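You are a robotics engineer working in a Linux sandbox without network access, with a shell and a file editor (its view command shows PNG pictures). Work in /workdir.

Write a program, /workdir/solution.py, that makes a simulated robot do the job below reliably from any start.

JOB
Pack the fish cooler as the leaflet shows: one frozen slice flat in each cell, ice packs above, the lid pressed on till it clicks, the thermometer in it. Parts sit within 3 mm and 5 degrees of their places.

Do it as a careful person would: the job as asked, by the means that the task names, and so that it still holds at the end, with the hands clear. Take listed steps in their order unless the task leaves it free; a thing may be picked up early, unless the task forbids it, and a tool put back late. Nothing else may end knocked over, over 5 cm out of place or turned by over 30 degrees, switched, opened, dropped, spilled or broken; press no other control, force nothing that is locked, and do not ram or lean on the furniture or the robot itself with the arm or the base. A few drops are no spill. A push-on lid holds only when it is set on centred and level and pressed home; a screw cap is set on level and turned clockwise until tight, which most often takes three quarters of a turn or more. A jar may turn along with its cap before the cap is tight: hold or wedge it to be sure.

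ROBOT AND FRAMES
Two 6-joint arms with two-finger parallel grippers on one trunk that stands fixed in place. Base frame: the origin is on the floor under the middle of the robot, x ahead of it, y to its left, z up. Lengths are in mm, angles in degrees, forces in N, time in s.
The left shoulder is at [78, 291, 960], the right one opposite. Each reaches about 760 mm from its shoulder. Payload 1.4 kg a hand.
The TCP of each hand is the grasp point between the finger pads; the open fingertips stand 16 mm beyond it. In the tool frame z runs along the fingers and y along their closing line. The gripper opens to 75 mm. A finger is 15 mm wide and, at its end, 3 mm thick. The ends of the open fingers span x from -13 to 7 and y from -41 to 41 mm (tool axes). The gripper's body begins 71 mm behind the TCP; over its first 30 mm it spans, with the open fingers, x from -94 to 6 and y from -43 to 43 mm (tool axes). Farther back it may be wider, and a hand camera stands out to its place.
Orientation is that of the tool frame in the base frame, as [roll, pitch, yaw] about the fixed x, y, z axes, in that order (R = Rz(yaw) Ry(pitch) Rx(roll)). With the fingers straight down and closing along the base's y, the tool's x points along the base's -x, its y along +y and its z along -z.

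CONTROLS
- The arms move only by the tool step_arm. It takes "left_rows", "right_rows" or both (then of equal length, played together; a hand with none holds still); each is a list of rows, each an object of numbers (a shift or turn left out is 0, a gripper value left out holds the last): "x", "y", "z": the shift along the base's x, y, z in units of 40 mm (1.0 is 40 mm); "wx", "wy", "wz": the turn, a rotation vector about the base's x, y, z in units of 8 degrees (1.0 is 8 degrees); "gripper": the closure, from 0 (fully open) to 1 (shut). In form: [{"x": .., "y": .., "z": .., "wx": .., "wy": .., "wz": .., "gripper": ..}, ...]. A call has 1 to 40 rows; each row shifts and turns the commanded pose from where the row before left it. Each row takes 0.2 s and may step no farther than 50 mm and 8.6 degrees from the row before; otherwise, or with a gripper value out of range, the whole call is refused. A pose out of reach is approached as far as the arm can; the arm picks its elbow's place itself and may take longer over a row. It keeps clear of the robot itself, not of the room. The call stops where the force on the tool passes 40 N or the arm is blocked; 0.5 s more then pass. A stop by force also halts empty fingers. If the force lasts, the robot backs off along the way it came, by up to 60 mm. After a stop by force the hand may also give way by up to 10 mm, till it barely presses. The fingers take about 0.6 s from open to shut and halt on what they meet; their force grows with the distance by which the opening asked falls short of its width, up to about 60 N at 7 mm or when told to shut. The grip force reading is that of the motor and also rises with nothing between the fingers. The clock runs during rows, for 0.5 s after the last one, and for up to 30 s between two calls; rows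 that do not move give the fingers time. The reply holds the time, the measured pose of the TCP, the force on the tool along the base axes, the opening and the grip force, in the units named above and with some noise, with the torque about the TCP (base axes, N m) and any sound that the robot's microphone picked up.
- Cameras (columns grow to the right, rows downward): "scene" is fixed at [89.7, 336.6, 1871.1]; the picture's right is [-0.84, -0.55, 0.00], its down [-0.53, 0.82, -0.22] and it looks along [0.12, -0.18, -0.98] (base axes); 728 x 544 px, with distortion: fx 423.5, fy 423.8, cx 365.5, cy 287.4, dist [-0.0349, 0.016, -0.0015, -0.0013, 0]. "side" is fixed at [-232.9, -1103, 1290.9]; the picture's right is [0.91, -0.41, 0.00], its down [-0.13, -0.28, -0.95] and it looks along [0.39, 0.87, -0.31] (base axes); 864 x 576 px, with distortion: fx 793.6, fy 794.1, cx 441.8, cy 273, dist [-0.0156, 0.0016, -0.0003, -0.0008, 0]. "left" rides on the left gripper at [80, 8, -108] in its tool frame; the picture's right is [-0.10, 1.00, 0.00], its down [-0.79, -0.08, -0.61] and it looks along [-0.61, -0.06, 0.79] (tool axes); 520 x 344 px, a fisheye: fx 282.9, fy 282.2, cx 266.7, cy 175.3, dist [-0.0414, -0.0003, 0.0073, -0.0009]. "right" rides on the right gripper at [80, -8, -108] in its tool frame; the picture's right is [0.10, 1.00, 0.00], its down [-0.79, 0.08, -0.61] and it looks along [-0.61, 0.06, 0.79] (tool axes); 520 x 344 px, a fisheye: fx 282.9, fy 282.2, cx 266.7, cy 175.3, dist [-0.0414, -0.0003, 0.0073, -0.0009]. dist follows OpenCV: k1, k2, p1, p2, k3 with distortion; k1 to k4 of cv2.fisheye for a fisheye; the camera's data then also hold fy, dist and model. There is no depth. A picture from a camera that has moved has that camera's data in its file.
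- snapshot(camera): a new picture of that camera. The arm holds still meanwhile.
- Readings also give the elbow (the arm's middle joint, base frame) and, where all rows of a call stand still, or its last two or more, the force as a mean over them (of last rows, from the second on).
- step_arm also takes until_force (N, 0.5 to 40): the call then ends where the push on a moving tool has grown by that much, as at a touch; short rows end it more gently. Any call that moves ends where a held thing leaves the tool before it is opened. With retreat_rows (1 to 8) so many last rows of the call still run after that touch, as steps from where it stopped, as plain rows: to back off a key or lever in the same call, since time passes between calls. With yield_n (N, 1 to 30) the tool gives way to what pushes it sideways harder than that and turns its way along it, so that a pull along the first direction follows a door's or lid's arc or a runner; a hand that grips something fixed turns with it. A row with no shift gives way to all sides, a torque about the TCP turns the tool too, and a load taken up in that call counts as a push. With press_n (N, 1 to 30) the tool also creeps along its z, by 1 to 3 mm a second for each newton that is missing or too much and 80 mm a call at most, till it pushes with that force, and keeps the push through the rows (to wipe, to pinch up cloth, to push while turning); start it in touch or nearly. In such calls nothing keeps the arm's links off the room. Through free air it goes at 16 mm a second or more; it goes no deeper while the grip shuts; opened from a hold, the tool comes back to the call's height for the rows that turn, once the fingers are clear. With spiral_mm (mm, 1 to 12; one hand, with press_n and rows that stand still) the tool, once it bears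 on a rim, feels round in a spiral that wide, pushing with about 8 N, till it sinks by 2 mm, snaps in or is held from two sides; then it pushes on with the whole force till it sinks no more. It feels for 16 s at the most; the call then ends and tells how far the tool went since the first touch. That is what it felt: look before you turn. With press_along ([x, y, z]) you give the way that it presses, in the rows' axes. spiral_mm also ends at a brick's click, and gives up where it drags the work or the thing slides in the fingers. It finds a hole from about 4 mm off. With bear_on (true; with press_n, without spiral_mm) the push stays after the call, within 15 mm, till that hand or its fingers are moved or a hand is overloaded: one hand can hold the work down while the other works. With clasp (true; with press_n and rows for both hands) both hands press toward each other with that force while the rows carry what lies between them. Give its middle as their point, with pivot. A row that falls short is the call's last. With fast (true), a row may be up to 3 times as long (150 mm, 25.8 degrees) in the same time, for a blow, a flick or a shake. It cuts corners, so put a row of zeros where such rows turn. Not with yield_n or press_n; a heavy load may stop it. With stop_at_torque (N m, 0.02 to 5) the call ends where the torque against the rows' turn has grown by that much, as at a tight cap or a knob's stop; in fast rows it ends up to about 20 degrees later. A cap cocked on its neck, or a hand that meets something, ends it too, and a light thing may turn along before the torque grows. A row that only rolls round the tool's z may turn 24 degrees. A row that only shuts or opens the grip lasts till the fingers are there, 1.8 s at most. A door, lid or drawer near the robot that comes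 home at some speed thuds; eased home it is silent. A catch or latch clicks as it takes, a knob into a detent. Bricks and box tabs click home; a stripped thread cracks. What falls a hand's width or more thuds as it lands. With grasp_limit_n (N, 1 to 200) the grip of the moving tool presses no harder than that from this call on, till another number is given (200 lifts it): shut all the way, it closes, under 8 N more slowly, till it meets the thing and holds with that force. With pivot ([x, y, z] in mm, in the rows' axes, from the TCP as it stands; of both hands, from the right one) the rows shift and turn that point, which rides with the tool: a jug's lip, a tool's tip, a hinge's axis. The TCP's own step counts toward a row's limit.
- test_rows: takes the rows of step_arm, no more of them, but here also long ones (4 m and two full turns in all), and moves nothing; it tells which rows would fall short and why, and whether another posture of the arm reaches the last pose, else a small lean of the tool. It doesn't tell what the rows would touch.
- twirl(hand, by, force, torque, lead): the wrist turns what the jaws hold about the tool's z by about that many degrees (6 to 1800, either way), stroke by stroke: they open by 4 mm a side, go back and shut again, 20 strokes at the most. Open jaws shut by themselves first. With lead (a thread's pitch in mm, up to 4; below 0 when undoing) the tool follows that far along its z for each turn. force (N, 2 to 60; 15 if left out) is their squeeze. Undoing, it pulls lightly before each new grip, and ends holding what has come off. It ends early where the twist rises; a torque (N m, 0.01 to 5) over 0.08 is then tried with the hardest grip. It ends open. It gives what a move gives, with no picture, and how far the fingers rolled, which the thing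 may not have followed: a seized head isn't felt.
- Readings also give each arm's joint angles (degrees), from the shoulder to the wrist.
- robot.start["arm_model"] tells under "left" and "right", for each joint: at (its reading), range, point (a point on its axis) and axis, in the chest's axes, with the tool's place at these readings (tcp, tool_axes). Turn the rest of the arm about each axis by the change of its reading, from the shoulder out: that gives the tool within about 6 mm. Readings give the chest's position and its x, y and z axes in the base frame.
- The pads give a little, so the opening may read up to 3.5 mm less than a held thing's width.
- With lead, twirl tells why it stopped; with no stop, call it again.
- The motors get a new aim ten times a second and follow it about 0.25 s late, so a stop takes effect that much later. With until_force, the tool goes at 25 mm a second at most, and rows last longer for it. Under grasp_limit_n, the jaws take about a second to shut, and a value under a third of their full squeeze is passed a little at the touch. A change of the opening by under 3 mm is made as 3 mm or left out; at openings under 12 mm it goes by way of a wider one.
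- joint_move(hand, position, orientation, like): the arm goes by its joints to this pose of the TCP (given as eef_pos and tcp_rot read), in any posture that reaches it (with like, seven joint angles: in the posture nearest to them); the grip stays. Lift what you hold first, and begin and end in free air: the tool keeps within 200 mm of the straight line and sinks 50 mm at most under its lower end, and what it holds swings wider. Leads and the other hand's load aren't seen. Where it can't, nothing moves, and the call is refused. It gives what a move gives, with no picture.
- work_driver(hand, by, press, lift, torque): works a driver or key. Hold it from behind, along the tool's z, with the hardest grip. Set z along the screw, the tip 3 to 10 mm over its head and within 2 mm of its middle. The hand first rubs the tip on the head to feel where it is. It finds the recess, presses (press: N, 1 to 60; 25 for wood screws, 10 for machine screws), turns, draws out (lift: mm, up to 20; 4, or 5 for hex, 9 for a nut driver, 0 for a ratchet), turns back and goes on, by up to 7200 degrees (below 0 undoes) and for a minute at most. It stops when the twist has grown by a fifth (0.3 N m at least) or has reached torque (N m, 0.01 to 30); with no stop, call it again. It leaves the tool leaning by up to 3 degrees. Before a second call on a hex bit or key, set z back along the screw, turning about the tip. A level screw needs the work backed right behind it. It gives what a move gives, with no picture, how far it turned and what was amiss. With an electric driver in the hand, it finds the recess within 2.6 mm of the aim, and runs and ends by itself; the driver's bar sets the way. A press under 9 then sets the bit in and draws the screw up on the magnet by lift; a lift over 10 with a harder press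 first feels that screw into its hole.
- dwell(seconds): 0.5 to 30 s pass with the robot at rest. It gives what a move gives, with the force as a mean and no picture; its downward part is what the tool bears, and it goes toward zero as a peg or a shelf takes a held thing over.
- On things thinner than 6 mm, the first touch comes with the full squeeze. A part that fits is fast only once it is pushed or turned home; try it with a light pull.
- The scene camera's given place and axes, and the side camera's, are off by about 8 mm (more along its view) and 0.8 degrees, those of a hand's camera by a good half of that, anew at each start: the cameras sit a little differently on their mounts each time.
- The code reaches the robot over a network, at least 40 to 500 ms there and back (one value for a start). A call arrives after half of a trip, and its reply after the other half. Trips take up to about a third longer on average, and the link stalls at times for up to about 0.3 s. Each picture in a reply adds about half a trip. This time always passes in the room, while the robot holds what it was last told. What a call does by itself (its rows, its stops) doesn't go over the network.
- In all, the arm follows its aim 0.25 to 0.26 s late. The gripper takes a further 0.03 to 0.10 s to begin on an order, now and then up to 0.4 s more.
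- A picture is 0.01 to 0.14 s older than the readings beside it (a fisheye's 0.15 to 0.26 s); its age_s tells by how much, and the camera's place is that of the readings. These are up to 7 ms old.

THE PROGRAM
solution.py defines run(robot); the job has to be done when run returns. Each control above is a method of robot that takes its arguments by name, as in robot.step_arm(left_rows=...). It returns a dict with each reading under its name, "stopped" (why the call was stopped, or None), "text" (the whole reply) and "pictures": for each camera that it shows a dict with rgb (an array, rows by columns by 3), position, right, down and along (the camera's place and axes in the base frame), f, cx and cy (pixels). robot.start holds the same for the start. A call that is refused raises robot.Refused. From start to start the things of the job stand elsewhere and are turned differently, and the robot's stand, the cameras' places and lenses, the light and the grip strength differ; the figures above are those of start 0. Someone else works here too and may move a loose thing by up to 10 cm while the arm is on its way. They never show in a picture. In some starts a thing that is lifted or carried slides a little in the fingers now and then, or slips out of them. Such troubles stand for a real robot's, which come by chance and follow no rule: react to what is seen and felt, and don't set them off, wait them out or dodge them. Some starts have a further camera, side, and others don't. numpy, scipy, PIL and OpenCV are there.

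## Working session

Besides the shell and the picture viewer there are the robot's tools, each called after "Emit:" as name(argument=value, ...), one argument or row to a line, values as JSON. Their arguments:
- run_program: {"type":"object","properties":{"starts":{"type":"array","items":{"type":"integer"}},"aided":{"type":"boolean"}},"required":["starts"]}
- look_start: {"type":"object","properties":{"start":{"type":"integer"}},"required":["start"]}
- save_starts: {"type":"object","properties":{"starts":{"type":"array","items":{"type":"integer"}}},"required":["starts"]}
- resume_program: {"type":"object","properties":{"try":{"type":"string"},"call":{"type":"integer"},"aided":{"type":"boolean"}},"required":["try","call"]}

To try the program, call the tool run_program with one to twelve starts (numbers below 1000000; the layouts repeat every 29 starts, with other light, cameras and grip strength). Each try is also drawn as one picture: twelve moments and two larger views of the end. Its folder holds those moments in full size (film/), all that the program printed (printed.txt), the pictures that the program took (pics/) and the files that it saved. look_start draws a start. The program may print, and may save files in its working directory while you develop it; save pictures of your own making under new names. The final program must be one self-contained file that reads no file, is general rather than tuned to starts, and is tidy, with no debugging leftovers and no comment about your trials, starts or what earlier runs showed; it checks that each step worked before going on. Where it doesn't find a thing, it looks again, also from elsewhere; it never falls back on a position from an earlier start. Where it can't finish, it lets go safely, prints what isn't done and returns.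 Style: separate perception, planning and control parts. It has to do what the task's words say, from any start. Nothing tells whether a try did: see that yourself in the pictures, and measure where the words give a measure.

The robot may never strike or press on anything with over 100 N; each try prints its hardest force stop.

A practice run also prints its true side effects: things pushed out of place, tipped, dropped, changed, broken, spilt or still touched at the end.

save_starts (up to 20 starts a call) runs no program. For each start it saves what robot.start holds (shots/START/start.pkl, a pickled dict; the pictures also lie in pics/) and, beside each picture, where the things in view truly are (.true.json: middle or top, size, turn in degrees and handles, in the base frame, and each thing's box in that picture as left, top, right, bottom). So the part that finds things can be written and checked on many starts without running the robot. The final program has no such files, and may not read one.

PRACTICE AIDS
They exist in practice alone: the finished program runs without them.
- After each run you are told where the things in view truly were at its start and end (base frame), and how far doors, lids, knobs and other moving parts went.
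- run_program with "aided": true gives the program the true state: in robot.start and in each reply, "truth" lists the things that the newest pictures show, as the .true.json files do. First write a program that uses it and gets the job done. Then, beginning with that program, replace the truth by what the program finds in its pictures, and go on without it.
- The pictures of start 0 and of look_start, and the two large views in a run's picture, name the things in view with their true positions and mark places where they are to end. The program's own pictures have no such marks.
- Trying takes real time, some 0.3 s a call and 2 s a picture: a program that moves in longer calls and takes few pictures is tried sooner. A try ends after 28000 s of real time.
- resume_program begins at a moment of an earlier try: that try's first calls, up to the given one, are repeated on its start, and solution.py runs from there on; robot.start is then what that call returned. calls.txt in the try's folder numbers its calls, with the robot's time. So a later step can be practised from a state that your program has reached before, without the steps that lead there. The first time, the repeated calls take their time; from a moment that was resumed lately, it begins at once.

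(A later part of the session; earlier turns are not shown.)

```bash
cd /workdir; cat dev/src/e_ctrl.py | sed -n 1,420p
```

```text
# ======================================================================================================
# Control
# ======================================================================================================

SNUG = 0.4      # the share of the allowed misfit beyond which a slice or an ice pack is corrected
STILL = {"x": 0.0}


class Setback(Exception):
    """A step went wrong in a way that another attempt may mend."""


class Link:
    """The robot, the newest readings that it gave, and the number of clicks that it has heard."""

    def __init__(self, robot):
        self.robot, self.reply, self.clicks = robot, robot.start, 0

    def step(self, hand, rows, **options):
        """Plays rows for one hand; returns why they were cut short, if they were."""
        try:
            self.reply = self.robot.step_arm(**{hand + "_rows": rows}, **options)
        except self.robot.Refused as refusal:
            return f"refused: {refusal}"
        self._listen(self.reply)
        return self.reply["stopped"] or ("out of reach" if "out of reach" in self.reply["text"] else None)

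    def snapshot(self, camera):
        reply = self.robot.snapshot(camera=camera)
        self._listen(reply)
        return reply["pictures"][camera]

    def _listen(self, reply):
        self.clicks += bool(re.search(r"heard:.*(click|snap)", reply.get("text", "")))


@dataclass
class Load:
    """A held part: its pose in the tool frame, how it was taken and where from."""
    kind: Kind
    pose: np.ndarray
    grasp: Grasp
    origin: np.ndarray


@dataclass
class Sitter:
    """A part on its seat: its pose in the seat's frame, the hand and grasp that set it there, and its checks.

    The lead is how far past the seat it is slid, to make up for what earlier slides fell short by.
    """
    offset: np.ndarray
    hand: str
    tool: np.ndarray
    checked: bool = False
    slides: int = 0
    lead: tuple = (0.0, 0.0)

    def fits(self, kind):
        allowed = SNUG + .04 * self.slides + .1 * (kind is ICE) if kind in (SLICE, ICE) else 1
        return misfit(kind, self.offset) <= allowed

    def can_slide(self, kind):
        return kind in (SLICE, ICE) and self.slides < 8 and lies_flat(self.offset)


class Arm:
    """One arm, moved by where its hand truly is. Its soft joints are followed up by the readings."""

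    def __init__(self, link, hand):
        self.link, self.hand = link, hand
        self.command = self.reading()
        self.bias = np.zeros(6)
        self.picture = link.reply["pictures"][hand]
        self.model = ArmModel(hand, inverse(self.command) @ stated_pose(self.picture))
        self.load, self.back = None, math.inf

    def reading(self):
        rotation = Rotation.from_euler("xyz", self.link.reply[self.hand + "_tcp_rot"], degrees=True)
        return frame(rotation.as_matrix(), self.link.reply[self.hand + "_eef_pos"])

    def pose(self):
        return self.model.true_pose(self.reading())

    def opening(self):
        return self.link.reply[self.hand + "_grip_width"]

    def holds(self):
        return self.load is not None and self.opening() > .4 * self.load.grasp.width

    def lag(self):
        """How much higher the hand stays than it would in free air: a measure of what bears it up."""
        return self.reading()[2, 3] + self.bias[2] - self.command[2, 3]

    def error(self, target):
        return gap(self.reading(), self.model.reading_for(target))

    def aim(self, goal):
        """The tool pose that puts the held part at a goal."""
        return goal @ inverse(self.load.pose)

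    # ---- Moving

    def _play(self, commands, stride):
        rows = []
        for command in commands:
            step = gap(self.command, command)
            count = max(1, math.ceil(norm(step[:3]) / stride), math.ceil(norm(step[3:]) / 8))
            row = step / count / (40, 40, 40, 8, 8, 8)
            rows += [dict(zip(("x", "y", "z", "wx", "wy", "wz"), map(float, row)))] * count
            self.command = command
        rows.append(STILL)
        for first in range(0, len(rows), 40):
            reason = self.link.step(self.hand, rows[first:first + 40])
            if reason:
                self._halt(reason)
        self._check_load()

    def _halt(self, reason):
        self.command = self.reading() if "now the measured" in reason else moved(self.reading(), self.bias)
        if "left the tool" in reason:
            self.link.step(self.hand, [STILL] * 4)
        raise Setback(f"the {self.hand} hand was stopped ({reason})")

    def _check_load(self):
        if self.load is not None and not self.holds():
            raise Setback(f"the {self.load.kind.name} has slipped out of the fingers")

    def _way(self, targets):
        """Readings along straight lines through true poses, turning the way that suits the wrist."""
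        readings, way = [self.reading()] + [self.model.reading_for(target) for target in targets], []
        for start, end in zip(readings, readings[1:]):
            first, last = joints_for(self.hand, start), joints_for(self.hand, end)
            line = end[:3, 3] - start[:3, 3]
            count = max(1, math.ceil(norm(line) / 34), math.ceil(abs(last - first)[[0, 4, 5]].max() / 7))
            way += [frame(forward(self.hand, first + share * (last - first))[:3, :3], start[:3, 3] + share * line)
                    for share in np.arange(1, count) / count] + [end]
        return way

    def _follow(self, way, stride):
        self._play([moved(pose, self.bias) for pose in way], stride)
        behind = gap(self.reading(), self.command) - self.bias
        if norm(behind[:3]) > 30:
            self._halt("far off its course")
        self.bias += .25 * np.clip(behind, -8, 8)

    def move(self, *targets, stride=36):
        """Goes straight through true poses in free air."""
        self._follow(self._way(targets), stride)

    def travel(self, target):
        """Goes to a pose by way of the travelling height, and round the trunk."""
        here = self.pose()
        stops = [shift(z=max(0.0, TRAVEL_HEIGHT - pose[2, 3])) @ pose for pose in (here, target)]
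        if apart(here, target) < 90 and norm(gap(here, target)[3:]) < 25 and here[2, 3] > TRAVEL_HEIGHT - 30:
            stops = []
        *way, end = self._way(stops + [target])
        self._follow([nearest_allowed(self.hand, shift(self._evasion(self.model.true_pose(pose))) @ pose)
                      for pose in way] + [end], 36)

    def _evasion(self, pose):
        return 0.0 if self.load is None else evasion(self.load.kind, pose @ self.load.pose, self.back)

    def rise(self, height, stride=12):
        """Goes straight up from where the hand is, giving up any push."""
        self.move(shift(z=height) @ self.pose(), stride=stride)

    def nudge(self, step, stride=10):
        self._play([moved(self.command, step)], stride)

    def settle(self, target, within=0.7, tries=7):
        """Makes up for the joints' friction and sag until the hand is at the target."""
        for _ in range(tries):
            error = self.error(target)
            if norm(error[:2]) < within and abs(error[2]) < 2 * within and norm(error[3:]) < .6 * within:
                return
            self.nudge(.85 * error)
        if norm(self.error(target)[:3]) > 6:
            raise Setback(f"the {self.hand} hand does not get to its place")

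    def lower(self, target, stride=6.0):
        """Comes down to the target in short, corrected steps; returns how far above it the hand was held up."""
        free, steer = None, np.zeros(2)
        for _ in range(30):
            error, height = self.error(target), self.reading()[2, 3]
            if error[2] > -.6:
                break
            drop = min(stride, max(.3 - error[2], 1.5))
            aside = np.clip(steer + .7 * error[:2], -7, 7) - steer
            steer += aside
            self.nudge(np.r_[aside, -drop, .7 * error[3:]])
            free = self.lag() if free is None or height - self.reading()[2, 3] > .6 * drop else free
            if self.lag() > free + 9:
                break
        return -self.error(target)[2]

    def press(self, depth):
        """Presses down by sending the soft arm that far past what it rests on, or until a click."""
        clicks = self.link.clicks
        for _ in range(int(depth / 8) + 3):
            if self.lag() > depth or self.link.clicks > clicks:
                break
            self.nudge(np.r_[0, 0, -8, 0, 0, 0], 8)

    def ease(self):
        """Gives up a downward push, in shrinking steps so that the hand does not spring up."""
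        for _ in range(4):
            if self.lag() > 7:
                self.nudge(np.r_[0, 0, .65 * (self.lag() - 2), 0, 0, 0], 6)

    def drag(self, change):
        """Sets the fingertips lightly on what lies just below them, moves it in its plane, and eases off."""
        slack = gap(self.reading(), self.command)
        for _ in range(10):
            if gap(self.reading(), self.command)[2] > slack[2] - 5:
                self.nudge(np.r_[0, 0, -2, 0, 0, 0])
        target = change @ self.pose()
        for _ in range(24):
            error = self.error(target)
            there = norm(error[:2]) < .5
            if there and abs(error[5]) < .7:
                break
            stride = np.clip(norm(error[:2]), 0 if there else 1.2, 3)
            self.nudge(np.r_[stride * unit(error[:2]), 0, 0, 0, .8 * error[5]])
        self._play([moved(self.reading(), slack)], 15)

    def grip(self, opening, force=None):
        options = {} if force is None else {"grasp_limit_n": force}
        if force is not None or abs(opening - self.opening()) > 1.5:
            self.link.step(self.hand, [{"gripper": float(np.clip(1 - opening / 75, 0, 1))}], **options)
        if force is not None or self.opening() < min(opening, 75) - 1.5:
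            self.link.step(self.hand, [STILL] * 3)

    def let_go(self, spread):
        self.load = None
        self.ease()
        self.grip(self.opening() + spread)
        self.move(shift(z=12) @ self.pose(), shift(z=55) @ self.pose(), stride=12)

    # ---- Looking

    def _view(self, pose):
        view = View(self.picture, pose)
        view.cover_hand(self.model.mount(), self.opening())
        return view

    def look(self, at_load=True):
        """A view from the hand. What it holds is measured in it, and then ruled out of it."""
        self.picture = self.link.snapshot(self.hand)
        tool = self.model.true_pose(stated_pose(self.picture) @ inverse(self.model.stated_mount))
        view = self._view(tool @ self.model.mount())
        if self.load is not None and at_load:
            pose = held_pose(view, self.load.kind, tool, tool @ self.load.pose)
            if pose is None:
                raise Setback(f"the {self.load.kind.name} is not seen in the fingers")
            self.load.pose = inverse(tool) @ pose
        self._cover_load(view)
        view.cover_trunk()
        return view

    def _cover_load(self, view):
        if self.load is not None:
            view.cover(apply(inverse(self.model.mount()) @ self.load.pose, self.load.kind.corners(1)))

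    def _has_room(self, pose):
        leeway, clearance = self.model.room(pose)
        hangs_low = self.load is not None and apply(pose @ self.load.pose, self.load.kind.corners())[:, 2].min() < 838
        return leeway > 2 and clearance > 4 and not hangs_low and self._evasion(pose) == 0

    def viewpoint(self, tool, part, lowest, base=None):
        """A pose, turned like the tool, that shows as much of a part as can be, and that share.

        For a part in the cooler, its base has to show as well. The long divider is then looked at from its side,
        as from within its plane a raised end does not show.
        """
        view = self._view(np.eye(4))
        self._cover_load(view)
        points, more = part.marks(), (base or part).marks()
        least_slant = .5 if base and part.kind is LONG else 0
        best, best_merit = (None, 0.0), -math.inf
        for depth in range(70, 211, 20):
            for ahead in range(-80, 61, 20):
                for aside in range(-160, 161, 40):
                    pose = frame(tool[:3, :3], points.mean(0) - tool[:3, :3] @ (ahead, aside, depth))
                    view.pose = pose @ self.model.mount()
                    _, y, z = (inverse(part.pose) @ view.pose)[:3, 3]
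                    shown = view.share_shown(points) * (abs(y) >= least_slant * z)
                    merit = .7 * shown + .3 * view.share_shown(more) - norm(pose[:3, 3] - tool[:3, 3]) / 700
                    if merit > best_merit and pose[2, 3] >= lowest and self._has_room(pose):
                        best, best_merit = (pose, shown), merit
        return best

    def look_at(self, part, tool=None, lowest=TRAVEL_HEIGHT - 10, base=None):
        """Goes to where a part shows well, with the hand turned like the tool or as suits the arm, and looks."""
        x, y = part.pose[:2, 3]
        bearing = math.degrees(math.atan2(y - 300 * SIDES[self.hand], x - 60))
        tools = [tool_at(x, y, 860, bearing + roll, tilt) for roll in (0, -30, 30) for tilt in (10, 30, -10, 45)]
        best, most = None, 0.0
        for turned in tools if tool is None else [tool] + tools:
            pose, shown = self.viewpoint(turned, part, lowest, base)
            best, most = (pose, shown) if shown > most + .1 else (best, most)
            if most > (.4 if self.load else .6):
                break
        if best is None:
            raise Setback(f"the {self.hand} hand finds no place to look at the {part.kind.name} from")
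        self.travel(best)
        return self.look(at_load=self.load is not None and self.load.kind not in DIVIDERS)


class Packer:
    """Takes the leaflet's steps one by one, and keeps track of where everything is."""
    PARKS = ((190, 500, 990), (210, 170, 990))
    SWEEP = [shift(x, y) for y in range(620, -400, -200) for x in (300, 500)]

    def __init__(self, robot):
        self.link = Link(robot)
        self.arms = {hand: Arm(self.link, hand) for hand in SIDES}
        self.models = {hand: arm.model for hand, arm in self.arms.items()}
        self.base, self.parts, self.ground = None, [], None
        self.sitting = {step.kind.name: {} for step in STEPS}
        self.lost_at, self.clicks_before, self.attempts = None, 0, Counter()

    # ---- Getting to know the table and the arms

    def park(self, hand, index=0):
        x, y, z = self.PARKS[index]
        target = level(x, y * SIDES[hand], z, 0) @ turn("y", -10) @ DOWN
        if apart(self.arms[hand].pose(), target) > 30:
            self.arms[hand].travel(target)

    def use(self, hand):
        """One arm, with the other out of its way."""
        self.park("left" if hand == "right" else "right")
        return self.arms[hand]

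    def overhead_views(self):
        views = []
        for index in (1, 0):
            for hand in SIDES:
                self.park(hand, index)
            views.append(View(self.link.snapshot("scene")))
        return views

    def glance(self, place):
        """A wide view of the table around a place, from the nearer hand."""
        arm = self.use("left" if place[1, 3] > 20 else "right")
        arm.grip(75)
        return arm.look_at(Part(BASE, levelled(place, TABLE - 40)))

    def find_parts(self):
        """Finds enough of the parts to steer by: from overhead, and failing that from the hands."""
        def enough():
            count = Counter(part.kind for part in parts)
            return count[BASE] and count[SLICE] + count[ICE] >= 4

        parts = survey([View(self.link.robot.start["pictures"]["scene"])] + self.overhead_views())
        if not enough():
            parts += survey([self.glance(place) for place in self.SWEEP], parts)
        if not enough():
            raise Setback("the cooler and its contents are not seen")
        self.base = next(part for part in parts if part.kind is BASE)
        self.parts = [part for part in parts if part is not self.base]
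        for arm in self.arms.values():
            arm.back = self.base.pose[0, 3] + 125

    def calibrate(self, hand):
        """Learns how the arm and its camera deviate, from pictures of the parts in many postures."""
        arm = self.use(hand)
        landmarks = [self.base] + [part for part in self.parts if part.kind in (LID, ICE, SLICE)]
        calibration = Calibration(ArmModel(hand, arm.model.stated_mount), landmarks)
        arm.model = self.models[hand] = calibration.model
        for target, tool in calibration_tour(hand, landmarks):
            pose, _ = arm.viewpoint(tool, target, 865)
            if pose is not None:
                arm.travel(pose)
                arm.look()
                calibration.add(arm.picture, arm.opening(), target)
        if calibration.pictures < 4:
            raise Setback(f"the {hand} hand does not see the parts where the fixed camera does")
        for index, part in enumerate(landmarks):
            part.pose = calibration.landmark(index)

    def prepare(self):
        self.find_parts()
        for hand in ("right", "left"):
            self.calibrate(hand)
        for step in STEPS:
            self.look_for(step.kind)
        for part in self.parts:
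            if part.kind is THERMOMETER:
                self.sight(self.use("left").look_at(part), part)
        corners = [apply(part.pose, part.kind.corners()[:4]) for part in self.parts if part.kind in (SLICE, ICE)]
        self.ground = cv2.convexHull(np.vstack(corners)[:, :2].astype(np.float32))[:, 0]
        return True

    # ---- Finding things

    def packed(self):
        return [Part(step.kind, self.base.pose @ step.seats[index] @ sitter.offset)
                for step in STEPS for index, sitter in self.sitting[step.kind.name].items()]

    def look_alikes(self, kind):
        """What might be mistaken for a loose part of that kind."""
        return ([part for part in self.packed() if part.kind is kind]
                + [part for part in self.parts if {kind, part.kind} == set(DIVIDERS)])

    def sight(self, view, part, least_seen=.3):
        """Updates a part's pose from a picture, also if it has been moved; tells whether it is there."""
        others = [other for other in self.parts if other is not part and other.kind is part.kind]
        pose = locate(view, part, others + self.look_alikes(part.kind), least_seen)
        if pose is not None:
            part.pose = pose
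        return pose is not None

    def forget(self, part):
        """Drops what is known of a part, so that it is looked for anew, first around its last place."""
        self.parts = [other for other in self.parts if other is not part]
        self.lost_at = part.pose

    def sight_cooler(self, arm, tool=None):
```

```bash
cd /workdir; sed -n 420,780p dev/src/e_ctrl.py
```

```text
    def sight_cooler(self, arm, tool=None):
        view = arm.look_at(self.base, tool)
        if not self.sight(view, self.base, .2):
            found = survey(self.overhead_views(), kinds=[self.base.kind]) if arm.load is None else []
            if found:
                self.base.pose = aligned(found[0].pose, self.base.pose)
            raise Setback("the cooler is not where it was")
        return view

    def look_for(self, kind):
        """Looks for missing parts of a kind: where one was lost, from overhead, then all over the table."""
        def missing():
            return sum(part.kind is kind for part in self.parts + self.packed()) < kind.count

        def look_round(place):
            for pose in scour(self.glance(place), kind, place, self.parts + [self.base]):
                if not any(same_spot(kind, pose, part.pose) for part in self.look_alikes(kind)):
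                    self.parts = [part for part in self.parts
                                  if not (part.kind is kind and same_spot(kind, pose, part.pose))]
                    self.parts += [Part(kind, pose)] if missing() else []

        if self.lost_at is not None and missing():
            look_round(self.lost_at)
        self.lost_at = None
        if missing():
            self.parts += survey(self.overhead_views(), self.parts + self.packed(), [kind])
        for place in self.SWEEP:
            if missing():
                look_round(place)

    # ---- Picking and placing

    def take_hold(self, arm, part, grasp):
        """Closes the fingers on a part; returns its pose in the tool frame."""
        kind, expected = part.kind, part.pose
        narrow = part.cramped or not finger_room(part, grasp, self.parts)
        arm.grip(grasp.width + 7 if narrow else grasp.opening)
        view = arm.look_at(part, part.pose @ grasp.tool, part.pose[2, 3] + kind.size[2] + 60)
        if not self.sight(view, part):
            self.forget(part)
            raise Setback(f"the {kind.name} is not where it was")
        change = gap(expected, part.pose)
        if norm(change[:2]) > 25 or abs(change[5]) > 25 or strain(arm.model, part.pose @ grasp.tool) == math.inf:
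            raise Setback(f"the {kind.name} does not lie as expected")
        clearance = kind.size[2] - (grasp.tool @ shift(z=16))[2, 3] + 10
        arm.move(shift(z=clearance) @ part.pose @ grasp.tool)
        arm.settle(shift(z=clearance) @ part.pose @ grasp.tool, 1.5)
        view = arm.look()
        if view.share_shown(part.marks()) > .3 and not sharpen(view, part):
            raise Setback(f"the {kind.name} is not under the hand")
        target = part.pose @ grasp.tool
        arm.settle(shift(z=clearance - 4) @ target, 1.0)
        if arm.lower(target) > 3:
            part.cramped = not narrow
            raise Setback(f"the fingers do not come down beside the {kind.name}")
        arm.settle(target, .8, 3)
        arm.grip(0, grasp.force)
        if not max(grasp.width - 4.5, 1) < arm.opening() < grasp.width + 3:
            closed = arm.opening()
            arm.grip(grasp.opening)
            self.forget(part)
            raise Setback(f"the fingers closed to {closed} mm on the {kind.name}")
        slip = gap(target, arm.pose())[:3]
        slip -= target[:3, 1] * (slip @ target[:3, 1])
        return inverse(shift(*slip) @ target) @ part.pose

    def pick(self, arm, part, grasp):
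        held = self.take_hold(arm, part, grasp)
        arm.load = Load(part.kind, held, grasp, levelled(arm.pose() @ held, part.pose[2, 3]))
        self.parts.remove(part)
        grasped_at = arm.pose()[2, 3]
        arm.rise(50, 8)
        if arm.pose()[2, 3] < grasped_at + 22:
            raise Setback(f"the {part.kind.name} does not come free")

    def place(self, arm, step, goal):
        """Sets the held part on a seat, correcting the aim by sight on the way down."""
        def target(height):
            return arm.aim(shift(z=height) @ self.base.pose @ goal)

        self.sight_cooler(arm, target(0))
        if strain(arm.model, target(0)) == math.inf:
            raise Setback(f"the {step.kind.name}'s place is out of reach")
        felt_higher = self.level_out(arm, goal) if step.kind in DIVIDERS else 0
        self.clicks_before = self.link.clicks
        arm.travel(target(step.stations[0] + 8))
        for height in step.stations:
            if arm.lower(target(height + 2), 12) > 4:
                raise Setback(f"the {step.kind.name} is held up above its place")
            arm.settle(target(height + 2), 1.0)
            view = arm.look(at_load=height == step.stations[0])
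            if step.kind is not LID and not sharpen(view, self.base) and legible(view, self.base) > .22:
                raise Setback("the cooler is not under the hand")
            arm.settle(target(height))
        if step.kind is ICE:
            self.tuck_in(arm, self.base.pose @ goal)
        if step.kind is THERMOMETER:
            self.find_hole(arm, goal, view.pose[:3, 3])
        if not step.push and arm.lower(target(step.drop + 3), 8) < 3:
            arm.settle(target(step.drop + 2), tries=4)
        if arm.lower(target(step.drop), 4) < 12 and step.push:
            arm.press(step.push)
            arm.ease()
        if -arm.error(target(max(step.drop, 0)))[2] - felt_higher > (6.5 if step.kind is THERMOMETER else 3.5):
            raise Setback(f"the {step.kind.name} does not go down into its place")

    def level_out(self, arm, goal):
        """Stands a divider on the cooler's rim, which makes it level in the fingers and tells how they hold it.

        Returns how much higher than reckoned the hand then is, as far as that may be the arm's own error.
        """
        wall = (BASE.size[1] if arm.load.kind is LONG else BASE.size[0]) / 2 - 6
        rim = min((self.base.pose @ level(0, 0, RIM, yaw_of(goal)) @ shift(y=y) for y in (-wall, wall)),
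                  key=lambda rim: strain(arm.model, arm.aim(rim)))
        arm.travel(arm.aim(shift(z=45) @ rim))
        arm.settle(arm.aim(shift(z=42) @ rim), 1.5)
        arm.lower(arm.aim(shift(z=-12) @ rim), 7)
        arm.press(25)
        arm.ease()
        higher = -arm.error(arm.aim(rim))[2]
        arm.rise(30)
        if abs(higher) > 11:
            raise Setback(f"the {arm.load.kind.name} does not stand on the rim")
        arm.load.pose = arm.load.pose @ shift(z=np.clip(higher, -3, 3) - higher)
        return np.clip(higher, -3, 3)

    def find_hole(self, arm, goal, eye):
        """Lowers the thermometer into the lid. Where its tip meets the lid instead, that tells how far along
        the line of sight the hole truly is; failing that, it is tried round about."""
        def target(height):
            return arm.aim(shift(*around, height) @ self.base.pose @ goal)

        sight = apply(self.base.pose @ goal, (0, 0, STEM)) - eye
        ahead = unit(sight[:2])
        aside = np.array([-ahead[1], ahead[0]])
        for attempt, around in enumerate(2.5 * np.array([0 * ahead, 0 * ahead, ahead, -ahead, aside, -aside])):
            arm.settle(target(STEM + 6))
            above = arm.lower(target(6), 4) + 6
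            if above < 8:
                return
            if attempt == 0:
                self.base.pose = shift(*sight * (above + .5 - STEM) / sight[2]) @ self.base.pose
            arm.nudge(np.r_[0, 0, arm.lag() + 8, 0, 0, 0])
        raise Setback("the thermometer does not find its hole")

    @staticmethod
    def tuck_in(arm, seat):
        """Dips one end of a pack that barely fits into the cooler, and lets it down along that wall."""
        def target(end, past, height):
            return arm.aim(seat @ tucked(arm.load.kind, end, past, height))

        end = min((1, -1), key=lambda end: strain(arm.model, target(end, 0, 3)) + 2 * target(end, 0, 3)[2, 2])
        arm.move(target(end, -5, 32), stride=8)
        arm.settle(target(end, -5, 32), 1.5)
        for past, height in ((-5, 19), (2, 3)):
            arm.settle(target(end, past, 32 if past < 0 else 19), 1.0, 3)
            if arm.lower(target(end, past, height), 7) > 4:
                raise Setback(f"the {arm.load.kind.name} catches on the rim")

    def put_down(self, arm, goal):
        """Sets the held part down outside the cooler; a divider has to find its slot in the rack."""
        arm.travel(arm.aim(shift(z=35) @ goal))
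        try:
            arm.look()
        except Setback:
            self.lost_at = goal
        for aside in (0, -1, 1, -2, 2, -3, 3) if arm.load.kind in DIVIDERS else (0,):
            arm.settle(arm.aim(goal @ shift(0, aside, 20)))
            if arm.lower(arm.aim(goal @ shift(0, aside, -4)), 6) < 8:
                break
        self.parts.append(Part(arm.load.kind, goal))
        arm.let_go(12)

    def slide_cooler(self):
        """Slides the cooler by its wall to where all of it is within easy reach."""
        move = cooler_move(self.models["left"], self.base, self.parts) if self.base.kind is BASE else None
        if move is not None:
            arm = self.use("left")
            held = inverse(self.take_hold(arm, self.base, move.grasp))
            arm.move(shift(*gap(self.base.pose, move.goal)[:2]) @ self.base.pose @ held, stride=5)
            self.base.pose = levelled(arm.pose() @ inverse(held), self.base.pose[2, 3])
            arm.let_go(16)
            self.sight_cooler(arm)
        return True

    def carry(self, step):
        """Takes one part of this step to a free seat, or on its way there."""
        kind, sitting = step.kind, self.sitting[step.kind.name]
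        self.look_for(kind)
        choice = [part for part in self.parts if part.kind is kind]
        choice = [part for part in choice if part.meets(self.base)] or choice
        seats = {index: seat for index, seat in enumerate(step.seats) if index not in sitting}
        move = next_move(self.models, choice, self.parts, self.base.pose, seats, self.ground)
        if move is None:
            self.slide_cooler()
            raise Setback(f"there is no {kind.name} within reach")
        try:
            self.perform(step, move)
        except Setback:
            self.models[move.hand].setbacks[move.grasp] += 1
            raise

    def perform(self, step, move):
        """Carries out a move. Once the last seat of a step is taken, all of its parts are to be checked anew."""
        arm = self.use(move.hand)
        self.pick(arm, move.part, move.grasp)
        if move.seat is None:
            self.put_down(arm, move.goal)
            return
        for attempts_left in (3, 2, 1, 0):
            goal = move.goal @ varied(step.kind, self.attempts[step.kind.name, move.seat])
            self.attempts[step.kind.name, move.seat] += 1
            try:
                self.place(arm, step, goal)
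                break
            except Setback as setback:
                if not attempts_left or not arm.holds():
                    raise
                print(f"Setback: {setback}.")
        sitting = self.sitting[step.kind.name]
        sitting[move.seat] = Sitter(np.eye(4), move.hand, move.goal @ move.grasp.tool)
        if len(sitting) == len(step.seats):
            for sitter in sitting.values():
                sitter.checked = False
        arm.let_go(step.spread)

    def tidy(self):
        """Frees and raises the hands after a setback."""
        for arm in self.arms.values():
            if arm.holds():
                self.put_down(arm, arm.load.origin)
            elif arm.load is not None:
                self.lost_at, arm.load = arm.pose(), None
            if arm.pose()[2, 3] < TRAVEL_HEIGHT - 80:
                arm.rise(TRAVEL_HEIGHT - 20 - arm.pose()[2, 3])

    # ---- Checking and correcting

    def examine(self, step, index):
        """Measures how a part sits on its seat, and once more from higher up if that leaves a doubt."""
        sitter, seat, offsets = self.sitting[step.kind.name][index], step.seats[index], []
        arm = self.use(sitter.hand)
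        arm.grip(75)
        for lowest in (TRAVEL_HEIGHT - 20, TRAVEL_HEIGHT + 20):
            view = arm.look_at(Part(step.kind, self.base.pose @ seat), self.base.pose @ sitter.tool, lowest, self.base)
            if not self.sight(view, self.base, .2):
                self.sight_cooler(arm)
                continue
            offset = seat_offset(view, step.kind, self.base, seat, sitter.offset)
            offsets += [] if offset is None else [offset]
            if offsets and misfit(step.kind, offsets[-1]) < SNUG:
                break
        if offsets:
            sitter.offset, sitter.checked = min(offsets, key=lambda offset: misfit(step.kind, offset)), True
        else:
            self.lost_at = self.base.pose @ seat
            del self.sitting[step.kind.name][index]

    def slide(self, step, index):
        """Corrects a flat part that lies a little off its seat, with the fingertips on its top."""
        arm, sitter = self.use("left"), self.sitting[step.kind.name][index]
        goal = self.base.pose @ step.seats[index]
        touch = touch_for(arm.model, step.kind, self.base.pose, step.seats[index])
        if sitter.slides:
            sitter.lead = np.clip(sitter.lead - .6 * sitter.offset[:2, 3] * (step.kind is SLICE, 1), -3, 3)
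        sitter.checked, sitter.slides = False, sitter.slides + 1
        arm.grip(26)
        arm.travel(shift(z=45) @ goal @ sitter.offset @ touch)
        sharpen(arm.look(), self.base)
        goal = self.base.pose @ step.seats[index]
        start = goal @ levelled(sitter.offset, 0)
        arm.settle(shift(z=40) @ start @ touch, 1.5)
        arm.lower(shift(z=5) @ start @ touch, 8)
        arm.drag(shift(*.3 * unit(gap(start, goal)[:2])) @ goal @ shift(*sitter.lead) @ inverse(start))
        arm.nudge(np.r_[0, 0, 8, 0, 0, 0], 4)
        arm.rise(45)

    def close(self, step):
        """Presses on the middle of the lid until it clicks; if it will not, it has to be set on anew."""
        arm, sitting = self.use("left"), self.sitting[LID.name]
        lid = Part(LID, self.base.pose @ step.seats[0])
        touches = [tool_at(0, 0, LID_TOP, yaw, tilt) for yaw in (0, 90, 180, 270) for tilt in (0, 10, 20)]
        touch = min(touches, key=lambda touch: strain(arm.model, lid.pose @ touch) + 20 * touch[2, 2])
        arm.grip(30)
        if not self.sight(arm.look_at(lid, lid.pose @ touch), lid):
            self.lost_at = lid.pose
            sitting.clear()
            return
        arm.move(shift(z=30) @ lid.pose @ touch)
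        arm.settle(shift(z=25) @ lid.pose @ touch, 1.5)
        arm.lower(shift(z=-2) @ lid.pose @ touch, 9)
        arm.press(60 if self.link.clicks == self.clicks_before else 40)
        arm.ease()
        arm.rise(45)
        if self.link.clicks == self.clicks_before:
            self.parts.append(lid)
            sitting.clear()
            raise Setback("the lid does not click")
        sitting[0].checked = True
        self.base = Part(CLOSED, levelled(lid.pose, self.base.pose[2, 3]))

    def advance(self, step):
        """Does the next thing that this step needs; tells whether it is complete."""
        sitting = self.sitting[step.kind.name]
        for index in [index for index in sitting if not sitting[index].checked]:
            self.close(step) if step.kind is LID else self.examine(step, index)
        for index, sitter in list(sitting.items()):
            if sitter.fits(step.kind):
                continue
            if sitter.can_slide(step.kind):
                self.slide(step, index)
                return False
            self.parts.append(Part(step.kind, self.base.pose @ step.seats[index] @ sitting.pop(index).offset))
        if len(sitting) == len(step.seats):
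            return True
        self.carry(step)
        return False

    def persist(self, attempt, tries):
        """Repeats an attempt until it reports success, mending setbacks in between unless they never end."""
        in_a_row = 0
        for _ in range(tries):
            try:
                self.tidy()
                if attempt():
                    return True
                in_a_row = 0
            except Setback as setback:
                print(f"Setback: {setback}.")
                in_a_row += 1
                if in_a_row == 10:
                    break
        return False

    def withdraw(self):
        """Lets go of whatever is held and takes the hands clear."""
        def park_both():
            for hand in SIDES:
                self.park(hand)
            return True
        self.persist(park_both, 4)

    def pack(self):
        """Does the job as far as it can; returns the steps that are not done."""
        left = list(STEPS)
        try:
            if self.persist(self.prepare, 3):
                self.persist(self.slide_cooler, 3)
                while left and self.persist(lambda: self.advance(left[0]), 12 * len(left[0].seats) + 4):
                    left.pop(0)
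        finally:
            self.withdraw()
        return left


def run(robot):
    left = Packer(robot).pack()
    print("Not done: " + ", ".join(step.kind.name for step in left) + "." if left else "The cooler is packed.")
```

```bash
cd /workdir; cat dev/src/d_plan.py; sed -n 470,612p dev/src/b_perc.py
```

```text
@dataclass(eq=False)
class Step:
    """A step of the leaflet: where parts of one kind belong in the base's frame, and how they are set there."""
    kind: Kind
    seats: list
    stations: tuple     # heights over the seat at which the hand looks and corrects its aim
    drop: float         # height over the seat at which the part is let go; below zero it is borne down
    push: float         # how far past the seat the soft arm is sent to press the part home
    spread: float       # how far the fingers open to let go


FLOOR, LEDGE, RIM = 12.0, 36.0, 62.0
BAYS = (-76.7, 0.0, 76.7)
STEPS = (Step(LONG, [shift(z=FLOOR)], (56, 32), -1.5, 25, 11),
         Step(CROSS, [level(x, 0, FLOOR, 90) for x in (-38.5, 38.5)], (55,), -1.5, 25, 11),
         Step(SLICE, [level(x, y, FLOOR, 90) for x in BAYS for y in (-37.6, 37.6)], (55,), 2.5, 0, 4.5),
         Step(ICE, [level(x, 0, LEDGE, 90) for x in BAYS], (32,), 0, 0, 5),
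         Step(LID, [shift(z=60)], (12,), 1, 0, 15),
         Step(THERMOMETER, [level(0, 0, 59.3, 37)], (24,), -1.5, 30, 7))
TRAVEL_HEIGHT = 885.0


def evasion(kind, pose, back):
    """How far ahead a carried part has to go to keep off the trunk, and off the leaflet that leans at the back."""
    x, _, z = apply(pose, kind.corners()).T
    return max(PLATFORM_EDGE[0] + 25 - x.min(), min(0.0, (back + .55 * (z - TABLE) - x).min()))


def varied(kind, misses):
    """How a divider's aim is changed after so many misses: swung about its held end, or slid lengthwise."""
    swing, slide = ((0, 0), (0, 0), (.8, 0), (-.8, 0), (0, 2), (0, -2))[misses % 6 if kind in DIVIDERS else 0]
    return shift(slide - kind.size[0] / 2) @ turn("z", swing) @ shift(kind.size[0] / 2)


def tucked(kind, end, past, height):
    """A part over its seat with one end dipped; that end's foot is so high, and so far past its place."""
    half = kind.size[0] / 2
    return shift(end * (half + past), 0, height) @ turn("y", 7 * end) @ shift(-end * half)


@dataclass(eq=False)
class Grasp:
    """A way to hold a part: the tool's pose in the part's frame, and what the fingers meet there."""
    tool: np.ndarray
    tilt: float
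    width: float
    opening: float
    force: float
    cost: float
    fits_cooler: bool


def tool_at(x, y, tip_height, yaw, tilt):
    """The tool pose with the fingertips at a point; tilted fingers point away from the camera's side."""
    return level(x, y, tip_height, yaw) @ turn("y", -tilt) @ DOWN @ shift(-1.5, 0, -16)


def grasp_family(tips, yaws, tilts, best_tilt, width, opening, force, cost=0.0, fits_cooler=True):
    return [Grasp(turn("z", flip) @ tool_at(*tips, yaw, tilt), tilt, width, opening, force,
                  cost + abs(tilt - best_tilt) / 8, fits_cooler) for flip in (0, 180) for yaw in yaws for tilt in tilts]


GRASPS = {
    BASE: grasp_family((0, 81, 47), (0, 180), (0, 15), 0, 12, 34, 45)
    + grasp_family((120, 0, 47), (90, -90), (0, 15), 0, 12, 34, 45),
    LONG: grasp_family((-56, 0, 9), (0,), (0, 8, 16), 0, 3, 22, 60),
    CROSS: grasp_family((-18, 0, 27), (0,), (0, 8, 16, 24), 4, 3, 22, 60),
    SLICE: grasp_family((0, 0, 11), (0,), (-8, 0, 4, 10, 15, 20, 24, 28), 12, 50, 66, 20)
    + grasp_family((0, 0, 7), (0,), (-16, 36), 12, 50, 66, 20, 2, False)
    + grasp_family((0, 0, 7), (90,), (-24, -16, -8, 0, 12, 24), 12, 62, 75, 20, 5, False),
    ICE: grasp_family((-3, 0, 7.5), (0,), (0, 8, 15, 22, 30, 38), 16, 56, 72, 30)
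    + grasp_family((-30, 0, 5), (0,), (30, 38, 46), 16, 56, 72, 50, 3, False),
    LID: grasp_family((56.3, 0, 21.5), (90, -90), (0, 8, 15, 22, 30, 36), 10, 56, 72, 45),
    THERMOMETER: [grasp for askew in (-60, -30, 0, 30, 60, 90) for grasp in
                  grasp_family((0, 0, 19), (askew - 37,), (-8, 0, 8, 16, 24), 6, 35, 52, 25, abs(askew) / 30)],
}


def backs_to_wall(kind, tool):
    """Whether the fingers' slanted backs face the wall of a slice's cell, given the tool in the base's frame."""
    return kind is SLICE and tool[1, 0] * tool[1, 3] < 0


def suits_seat(kind, grasp, seat):
    """Whether the fingers' backs and fronts keep off the cooler's rim at that seat."""
    return grasp.fits_cooler and (grasp.tilt >= 10 or not backs_to_wall(kind, seat @ grasp.tool))


def strain(model, tool):
    """A cost for working at this pose and above it; infinite where the arm cannot."""
    leeway, clearance = model.room(tool)
    for rise in (35, TRAVEL_HEIGHT - tool[2, 3]) if leeway > 2 else ():
        leeway, clearance = np.minimum((leeway, clearance), np.add(model.room(shift(z=rise) @ tool), 2))
    if leeway <= 2 or clearance < -9:
        return math.inf
    return max(0.0, 14 - leeway) / 4 + max(0.0, 14 - clearance) * .1 + max(0.0, 4 - clearance) * .7


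def touch_for(model, kind, base, seat):
    """The easiest tool pose, in a seated part's frame, with the fingertips on its top and clear of the rim."""
    touches = [(tilt, tool_at(0, 0, kind.size[2], yaw, tilt)) for yaw in (0, 180) for tilt in (0, 8, 15, 22, 30)]
    return min((touch for tilt, touch in touches if tilt >= 15 or not backs_to_wall(kind, seat @ touch)),
               key=lambda touch: strain(model, base @ seat @ touch) + 3 * touch[2, 2])


def finger_room(part, grasp, others):
    """Whether the open fingers come down beside the part without meeting a neighbour."""
    tips = part.pose @ grasp.tool @ shift(z=16)
    sweep = Kind("fingers", (24, grasp.opening + 12, 0), [])
    return not any(overlap(sweep, levelled(tips), other.kind, other.pose) for other in others if other is not part)


@dataclass
class Move:
    """One hand takes one part to a goal: in the base's frame if it is a seat's, else on the table."""
    cost: float
    hand: str
    part: Part
    grasp: Grasp
    goal: np.ndarray
    seat: int = None


def picks_for(models, part, others):
    """Cost, hand and grasp of each way to take a part, the easiest first."""
    picks = [(grasp.cost + 2 * model.setbacks[grasp] + strain(model, part.pose @ grasp.tool), hand, grasp)
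             for grasp in GRASPS[part.kind] for hand, model in models.items()]
    return sorted(((cost + (0 if finger_room(part, grasp, others) else 6), hand, grasp)
                   for cost, hand, grasp in picks if cost < math.inf), key=lambda pick: pick[0])


def placings_for(models, kind, base, seats):
    """Cost, goal and seat of each way to set a part in the cooler, by hand and grasp."""
    placings = {}
    for index, seat in seats.items():
        for goal in (seat, seat @ turn("z", 180)):
            for grasp in GRASPS[kind]:
                for hand, model in models.items():
                    cost = strain(model, base @ goal @ grasp.tool) if suits_seat(kind, grasp, goal) else math.inf
                    if cost < math.inf:
                        placings.setdefault((hand, grasp), []).append((cost, goal, index))
    return placings


def direct_moves(models, part, others, placings, base):
    return [Move(cost + more + abs(yaw_of(inverse(part.pose) @ base @ goal)) / 90, hand, part, grasp, goal, seat)
            for cost, hand, grasp in picks_for(models, part, others)
            for more, goal, seat in placings.get((hand, grasp), ())]


def free_places(part, others, ground):
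    """Level poses for a part within the ground's outline, with room for the fingers on both sides."""
    roomy = Kind("room", (part.kind.size[0] + 8, part.kind.size[1] + 40, 0), [])
    for x in np.arange(ground[:, 0].min() + 20, ground[:, 0].max(), 16):
        for y in np.arange(ground[:, 1].min() + 20, ground[:, 1].max(), 16):
            for yaw in range(0, 180, 20):
                pose = level(x, y, TRAY, yaw)
                inside = all(cv2.pointPolygonTest(ground, (float(a), float(b)), True) > -4
                             for a, b, _ in apply(pose, part.kind.corners()[:4]))
                if inside and not any(overlap(roomy, pose, other.kind, other.pose) for other in others
                                      if other is not part):
                    yield pose


def relay_move(models, part, others, placings, ground):
    """The best move of a part to a place on its tray from which a hand can take it to a seat."""
    best, least = None, math.inf
    picks = picks_for(models, part, others)
    for pose in sorted(free_places(part, others, ground), key=lambda pose: apart(pose, part.pose)) if picks else ():
        if picks[0][0] + apart(pose, part.pose) / 200 > least:
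            break
        onward = min(grasp.cost + strain(models[hand], pose @ grasp.tool) + min(way[0] for way in ways)
                     for (hand, grasp), ways in placings.items())
        for cost, hand, grasp in picks:
            for goal in (pose, pose @ turn("z", 180)):
                total = cost + onward + apart(goal, part.pose) / 200 + abs(yaw_of(inverse(part.pose) @ goal)) / 120
                if total < least:
                    total += strain(models[hand], goal @ grasp.tool)
                    if total < least:
                        best, least = Move(total, hand, part, grasp, goal), total
    return best


def next_move(models, choice, others, base, seats, ground):
    """The best move of one of some parts to a seat, hard seats first; failing that, a relay on the way there."""
    placings = placings_for(models, choice[0].kind, base, seats) if choice else {}
    moves = [move for part in choice for move in direct_moves(models, part, others, placings, base)]
    if moves:
        served = {move.seat: {other.part for other in moves if other.seat == move.seat} for move in moves}
        return min(moves, key=lambda move: move.cost + 2 * len(served[move.seat]))
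    for part in sorted(choice, key=lambda part: -part.pose[1, 3]):
        move = relay_move(models, part, others, placings, ground) if placings and part.kind in (SLICE, ICE) else None
        if move is not None:
            return move
    return None


def base_cost(model, base):
    """How hard the hardest seat is for that arm to serve, with the cooler standing there."""
    worst = 0.0
    for step in STEPS:
        for seat in step.seats:
            ways = placings_for({model.hand: model}, step.kind, base, {0: seat})
            worst = max(worst, min((grasp.cost + way[0] for (_, grasp), goals in ways.items() for way in goals),
                                   default=math.inf))
    return worst


def cooler_move(model, base, others):
    """The shortest slide of the cooler to where the arm serves its seats with ease; None if it stands well."""
    best, least = None, base_cost(model, base.pose)
    for distance in range(20, 141, 20):
        goal = shift(-distance if base.pose[0, 3] > 420 else distance) @ base.pose
        if least <= 2.6 or any(overlap(BASE, goal, other.kind, other.pose, -3) for other in others):
            break
        grips = [(grasp.cost + strain(model, base.pose @ grasp.tool) + strain(model, goal @ grasp.tool)
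                  + abs((goal @ grasp.tool)[1, 3] - goal[1, 3]) / 20, grasp) for grasp in GRASPS[BASE]]
        cost, grasp = min(grips, key=lambda grip: grip[0])
        there = base_cost(model, goal)
        if cost < math.inf and there < least - .3:
            best, least = Move(cost, model.hand, base, grasp, goal), there
    return best


@dataclass(eq=False)
class Part:
    kind: Kind
    pose: np.ndarray
    cramped: bool = False       # whether something unforeseen lies close beside it

    def marks(self):
        """Points on what the part is known by; for a divider, that includes where its ends may turn out to be."""
        points = [outline.top for outline in self.kind.outlines if outline.vital]
        if self.kind in DIVIDERS:
            points += [np.outer(self.kind.size[0] / 2 + np.arange(30), (end, 0, 0)) for end in (-1, 1)]
        return apply(self.pose, np.vstack(points))

    def meets(self, other):
        return overlap(self.kind, self.pose, other.kind, other.pose, 8 if self.kind in DIVIDERS else -8)


def survey(views, known=(), kinds=KINDS):
    """The parts that some wide pictures show lying about, apart from those already known."""
    parts = list(known)
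    for kind in kinds:
        candidates = []
        for view in views:
            for score, pose in detect(view, kind, WORK_AREA, 3, kind.rests_on, kind.count + 3):
                pose, result = fit_part(view, kind, pose, (3, 3, 3, .2, .2, 20 if kind is SLICE else 2), 3)
                if score > (.85 if kind in (LID, CLOSED, THERMOMETER) else .6) and result.holds(least_matched=.4):
                    merit = score + .5 * result.matched[0] / result.total[0]
                    candidates.append((merit, Part(kind, levelled(pose, kind.rests_on))))
        for _, part in sorted(candidates, key=lambda candidate: -candidate[0]):
            if sum(other.kind is kind for other in parts) < kind.count and not any(map(part.meets, parts)):
                parts.append(part)
    return parts[len(known):]


def same_spot(kind, pose, other):
    """Whether two sightings must be of the same part, as two of them could not lie so."""
    return abs(pose[2, 3] - other[2, 3]) < .6 * kind.size[2] and Part(kind, pose).meets(Part(kind, other))


def locate(view, part, others, least_seen):
    """A part's pose where it was or, if it has been moved, nearby; None where it does not show."""
    kind = part.kind
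    turned = 15 if kind is SLICE else .1 if kind is THERMOMETER else 2
    spread = (4, 4, 3 if kind in (SLICE, ICE) else 1.5, .35, .35, turned)
    pose = refit(view, kind, part.pose, spread, 8, least_seen=least_seen)
    if pose is None:
        pose = next((pose for pose in search(view, kind, part.pose, 130, part.pose[2, 3], least_seen)
                     if not any(same_spot(kind, pose, other.pose) for other in others)), None)
    return None if pose is None or kind in DIVIDERS and ends_offset(view, kind, pose) is None else pose


def sharpen(view, part):
    """Refines a pose that was just seen, from nearer by, where less of the part may show."""
    turned = 4 if part.kind is SLICE else .1 if part.kind is THERMOMETER else .8
    radius = 22 if part.kind is BASE else 7
    pose = refit(view, part.kind, part.pose, (2.5, 2.5, 1.5, .3, .3, turned), radius, least_seen=.15,
                 least_matched=.4 if part.kind is THERMOMETER else .65)     # its bezel may shine like the dial
    if pose is not None:
        part.pose = pose
    return pose is not None


def legible(view, part):
    """The share of a part's outlines that could be made out in a view, with the part where it is thought to be."""
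    eye = (inverse(part.pose) @ view.pose)[:3, 3]
    return np.concatenate([outline.trusted(eye) & view.is_clear(view.pixels(apply(part.pose, outline.top)))
                           for outline in part.kind.outlines if outline.vital]).mean()


def scour(view, kind, near, others):
    """The poses of such parts around a place, on the table or on other things.

    Each one is ruled out of the view in turn, the best fit first, so that it cannot be seen twice.
    """
    def support(pose):
        return fitter(kind)(view, kind, pose, (.1,) * 6, 2)[1]

    floors = (kind.rests_on,) + ((752,) if kind in DIVIDERS else (760, 776, 792, 806))
    others = [other for other in others if other.kind is BASE or kind not in DIVIDERS]
    poses = [levelled(pose, floor) if kind in DIVIDERS else pose
             for floor in floors for pose in search(view, kind, near, 150, floor, .5)
             if floor == kind.rests_on or any(overlap(kind, pose, other.kind, other.pose) for other in others)]
    for pose in sorted(poses, key=lambda pose: -support(pose).matched[0]):
        if support(pose).holds(least_seen=.4, least_matched=.55):
            view.cover(apply(inverse(view.pose) @ pose, kind.corners()))
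            yield pose


def held_pose(view, kind, tool, guess):
    """The pose of a part in the fingers, also if it has slid down or tipped there; None where it does not show."""
    def fit_from(slide, spread, radius):
        return fit_part(view, kind, guess @ grip @ slide @ inverse(grip), spread, radius, grip)

    def in_picture(pose):
        return view.pixels(apply(pose, kind.corners()))

    loose = 2 if kind is SLICE else .1 if kind is THERMOMETER else .6
    grip = levelled(inverse(guess) @ tool @ shift(z=12))
    if kind in DIVIDERS:
        # Only one end shows, so that tipping cannot be told from a shift.
        pose, result = fit_divider(view, kind, guess, (.3, .4, .3, .5, .1, loose), 6, grip)
    else:
        pose, result = fit_from(shift(), (1.2, .4, 2.2, .5, 2, loose), 6)
    if kind not in DIVIDERS and not result.holds(least_matched=.85, least_seen=0):
        slides = [shift(z=z) @ turn("y", pitch) for z in (-1, -6) for pitch in (-16, -9, -3, 3, 9, 16)]
        attempts = [fit_from(slide, (2.5, 1, 3, 1, 5, 3 * loose), 10) for slide in slides + [shift(-8), shift(8)]]
        slid, better = max(attempts, key=lambda attempt: attempt[1].score[0] - attempt[1].surprise
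                           - .5 * abs((inverse(guess) @ attempt[0])[0, 3]))
        if better.score[0] > 1.15 * result.score[0] + 3 and abs(in_picture(slid) - in_picture(pose)).max() > 4:
            pose, result = slid, better
    shows = result.score[0] > 40 or result.holds(least_seen=.15, least_matched=.45)
    return pose if shows and result.surprise < 7 else None


def seat_offset(view, kind, base, seat, guess):
    """A part's pose in the frame of its seat in the cooler; None where it does not show there."""
    if base.kind is BASE:
        view = view.confined(apply(base.pose, [(x, y, 62) for x in (-114, 114) for y in (-75, 75)]))
    turned = 6 if kind is SLICE else .1 if kind is THERMOMETER else 1.5
    seat = base.pose @ seat
    seated = replace(kind, outlines=[Ridge(**vars(kind.outlines[0]))]) if kind is ICE else kind
    pose = refit(view, seated, seat @ levelled(guess, 0), (2.5, 2.5, .4, .3, .3, turned), 9, least_seen=.3)
    if pose is None:
        found = [pose for rise in (0, 12) for pose in search(view, kind, seat, 24, seat[2, 3] + rise)]
        pose = refit(view, kind, found[0] if found else seat @ guess, (3, 3, 6, 5, 5, turned), 12, least_seen=.3)
    if pose is None:
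        return None
    offset = inverse(seat) @ pose
    if kind in (LONG, CROSS, ICE) and lies_flat(offset):
        offset[0, 3] = np.clip(offset[0, 3], -WALL_PLAY, WALL_PLAY)
    return offset


def lies_flat(offset):
    return offset[2, 3] < 3.5 and lean_of(offset) < 4


def misfit(kind, offset):
    """How far a part is off its seat, as a share of the 3 mm and 5 degrees that are allowed."""
    turned = 0 if kind is THERMOMETER else abs(yaw_of(offset))
    return max(norm(offset[:2, 3]) / 3, turned / 5) if lies_flat(offset) else math.inf
```

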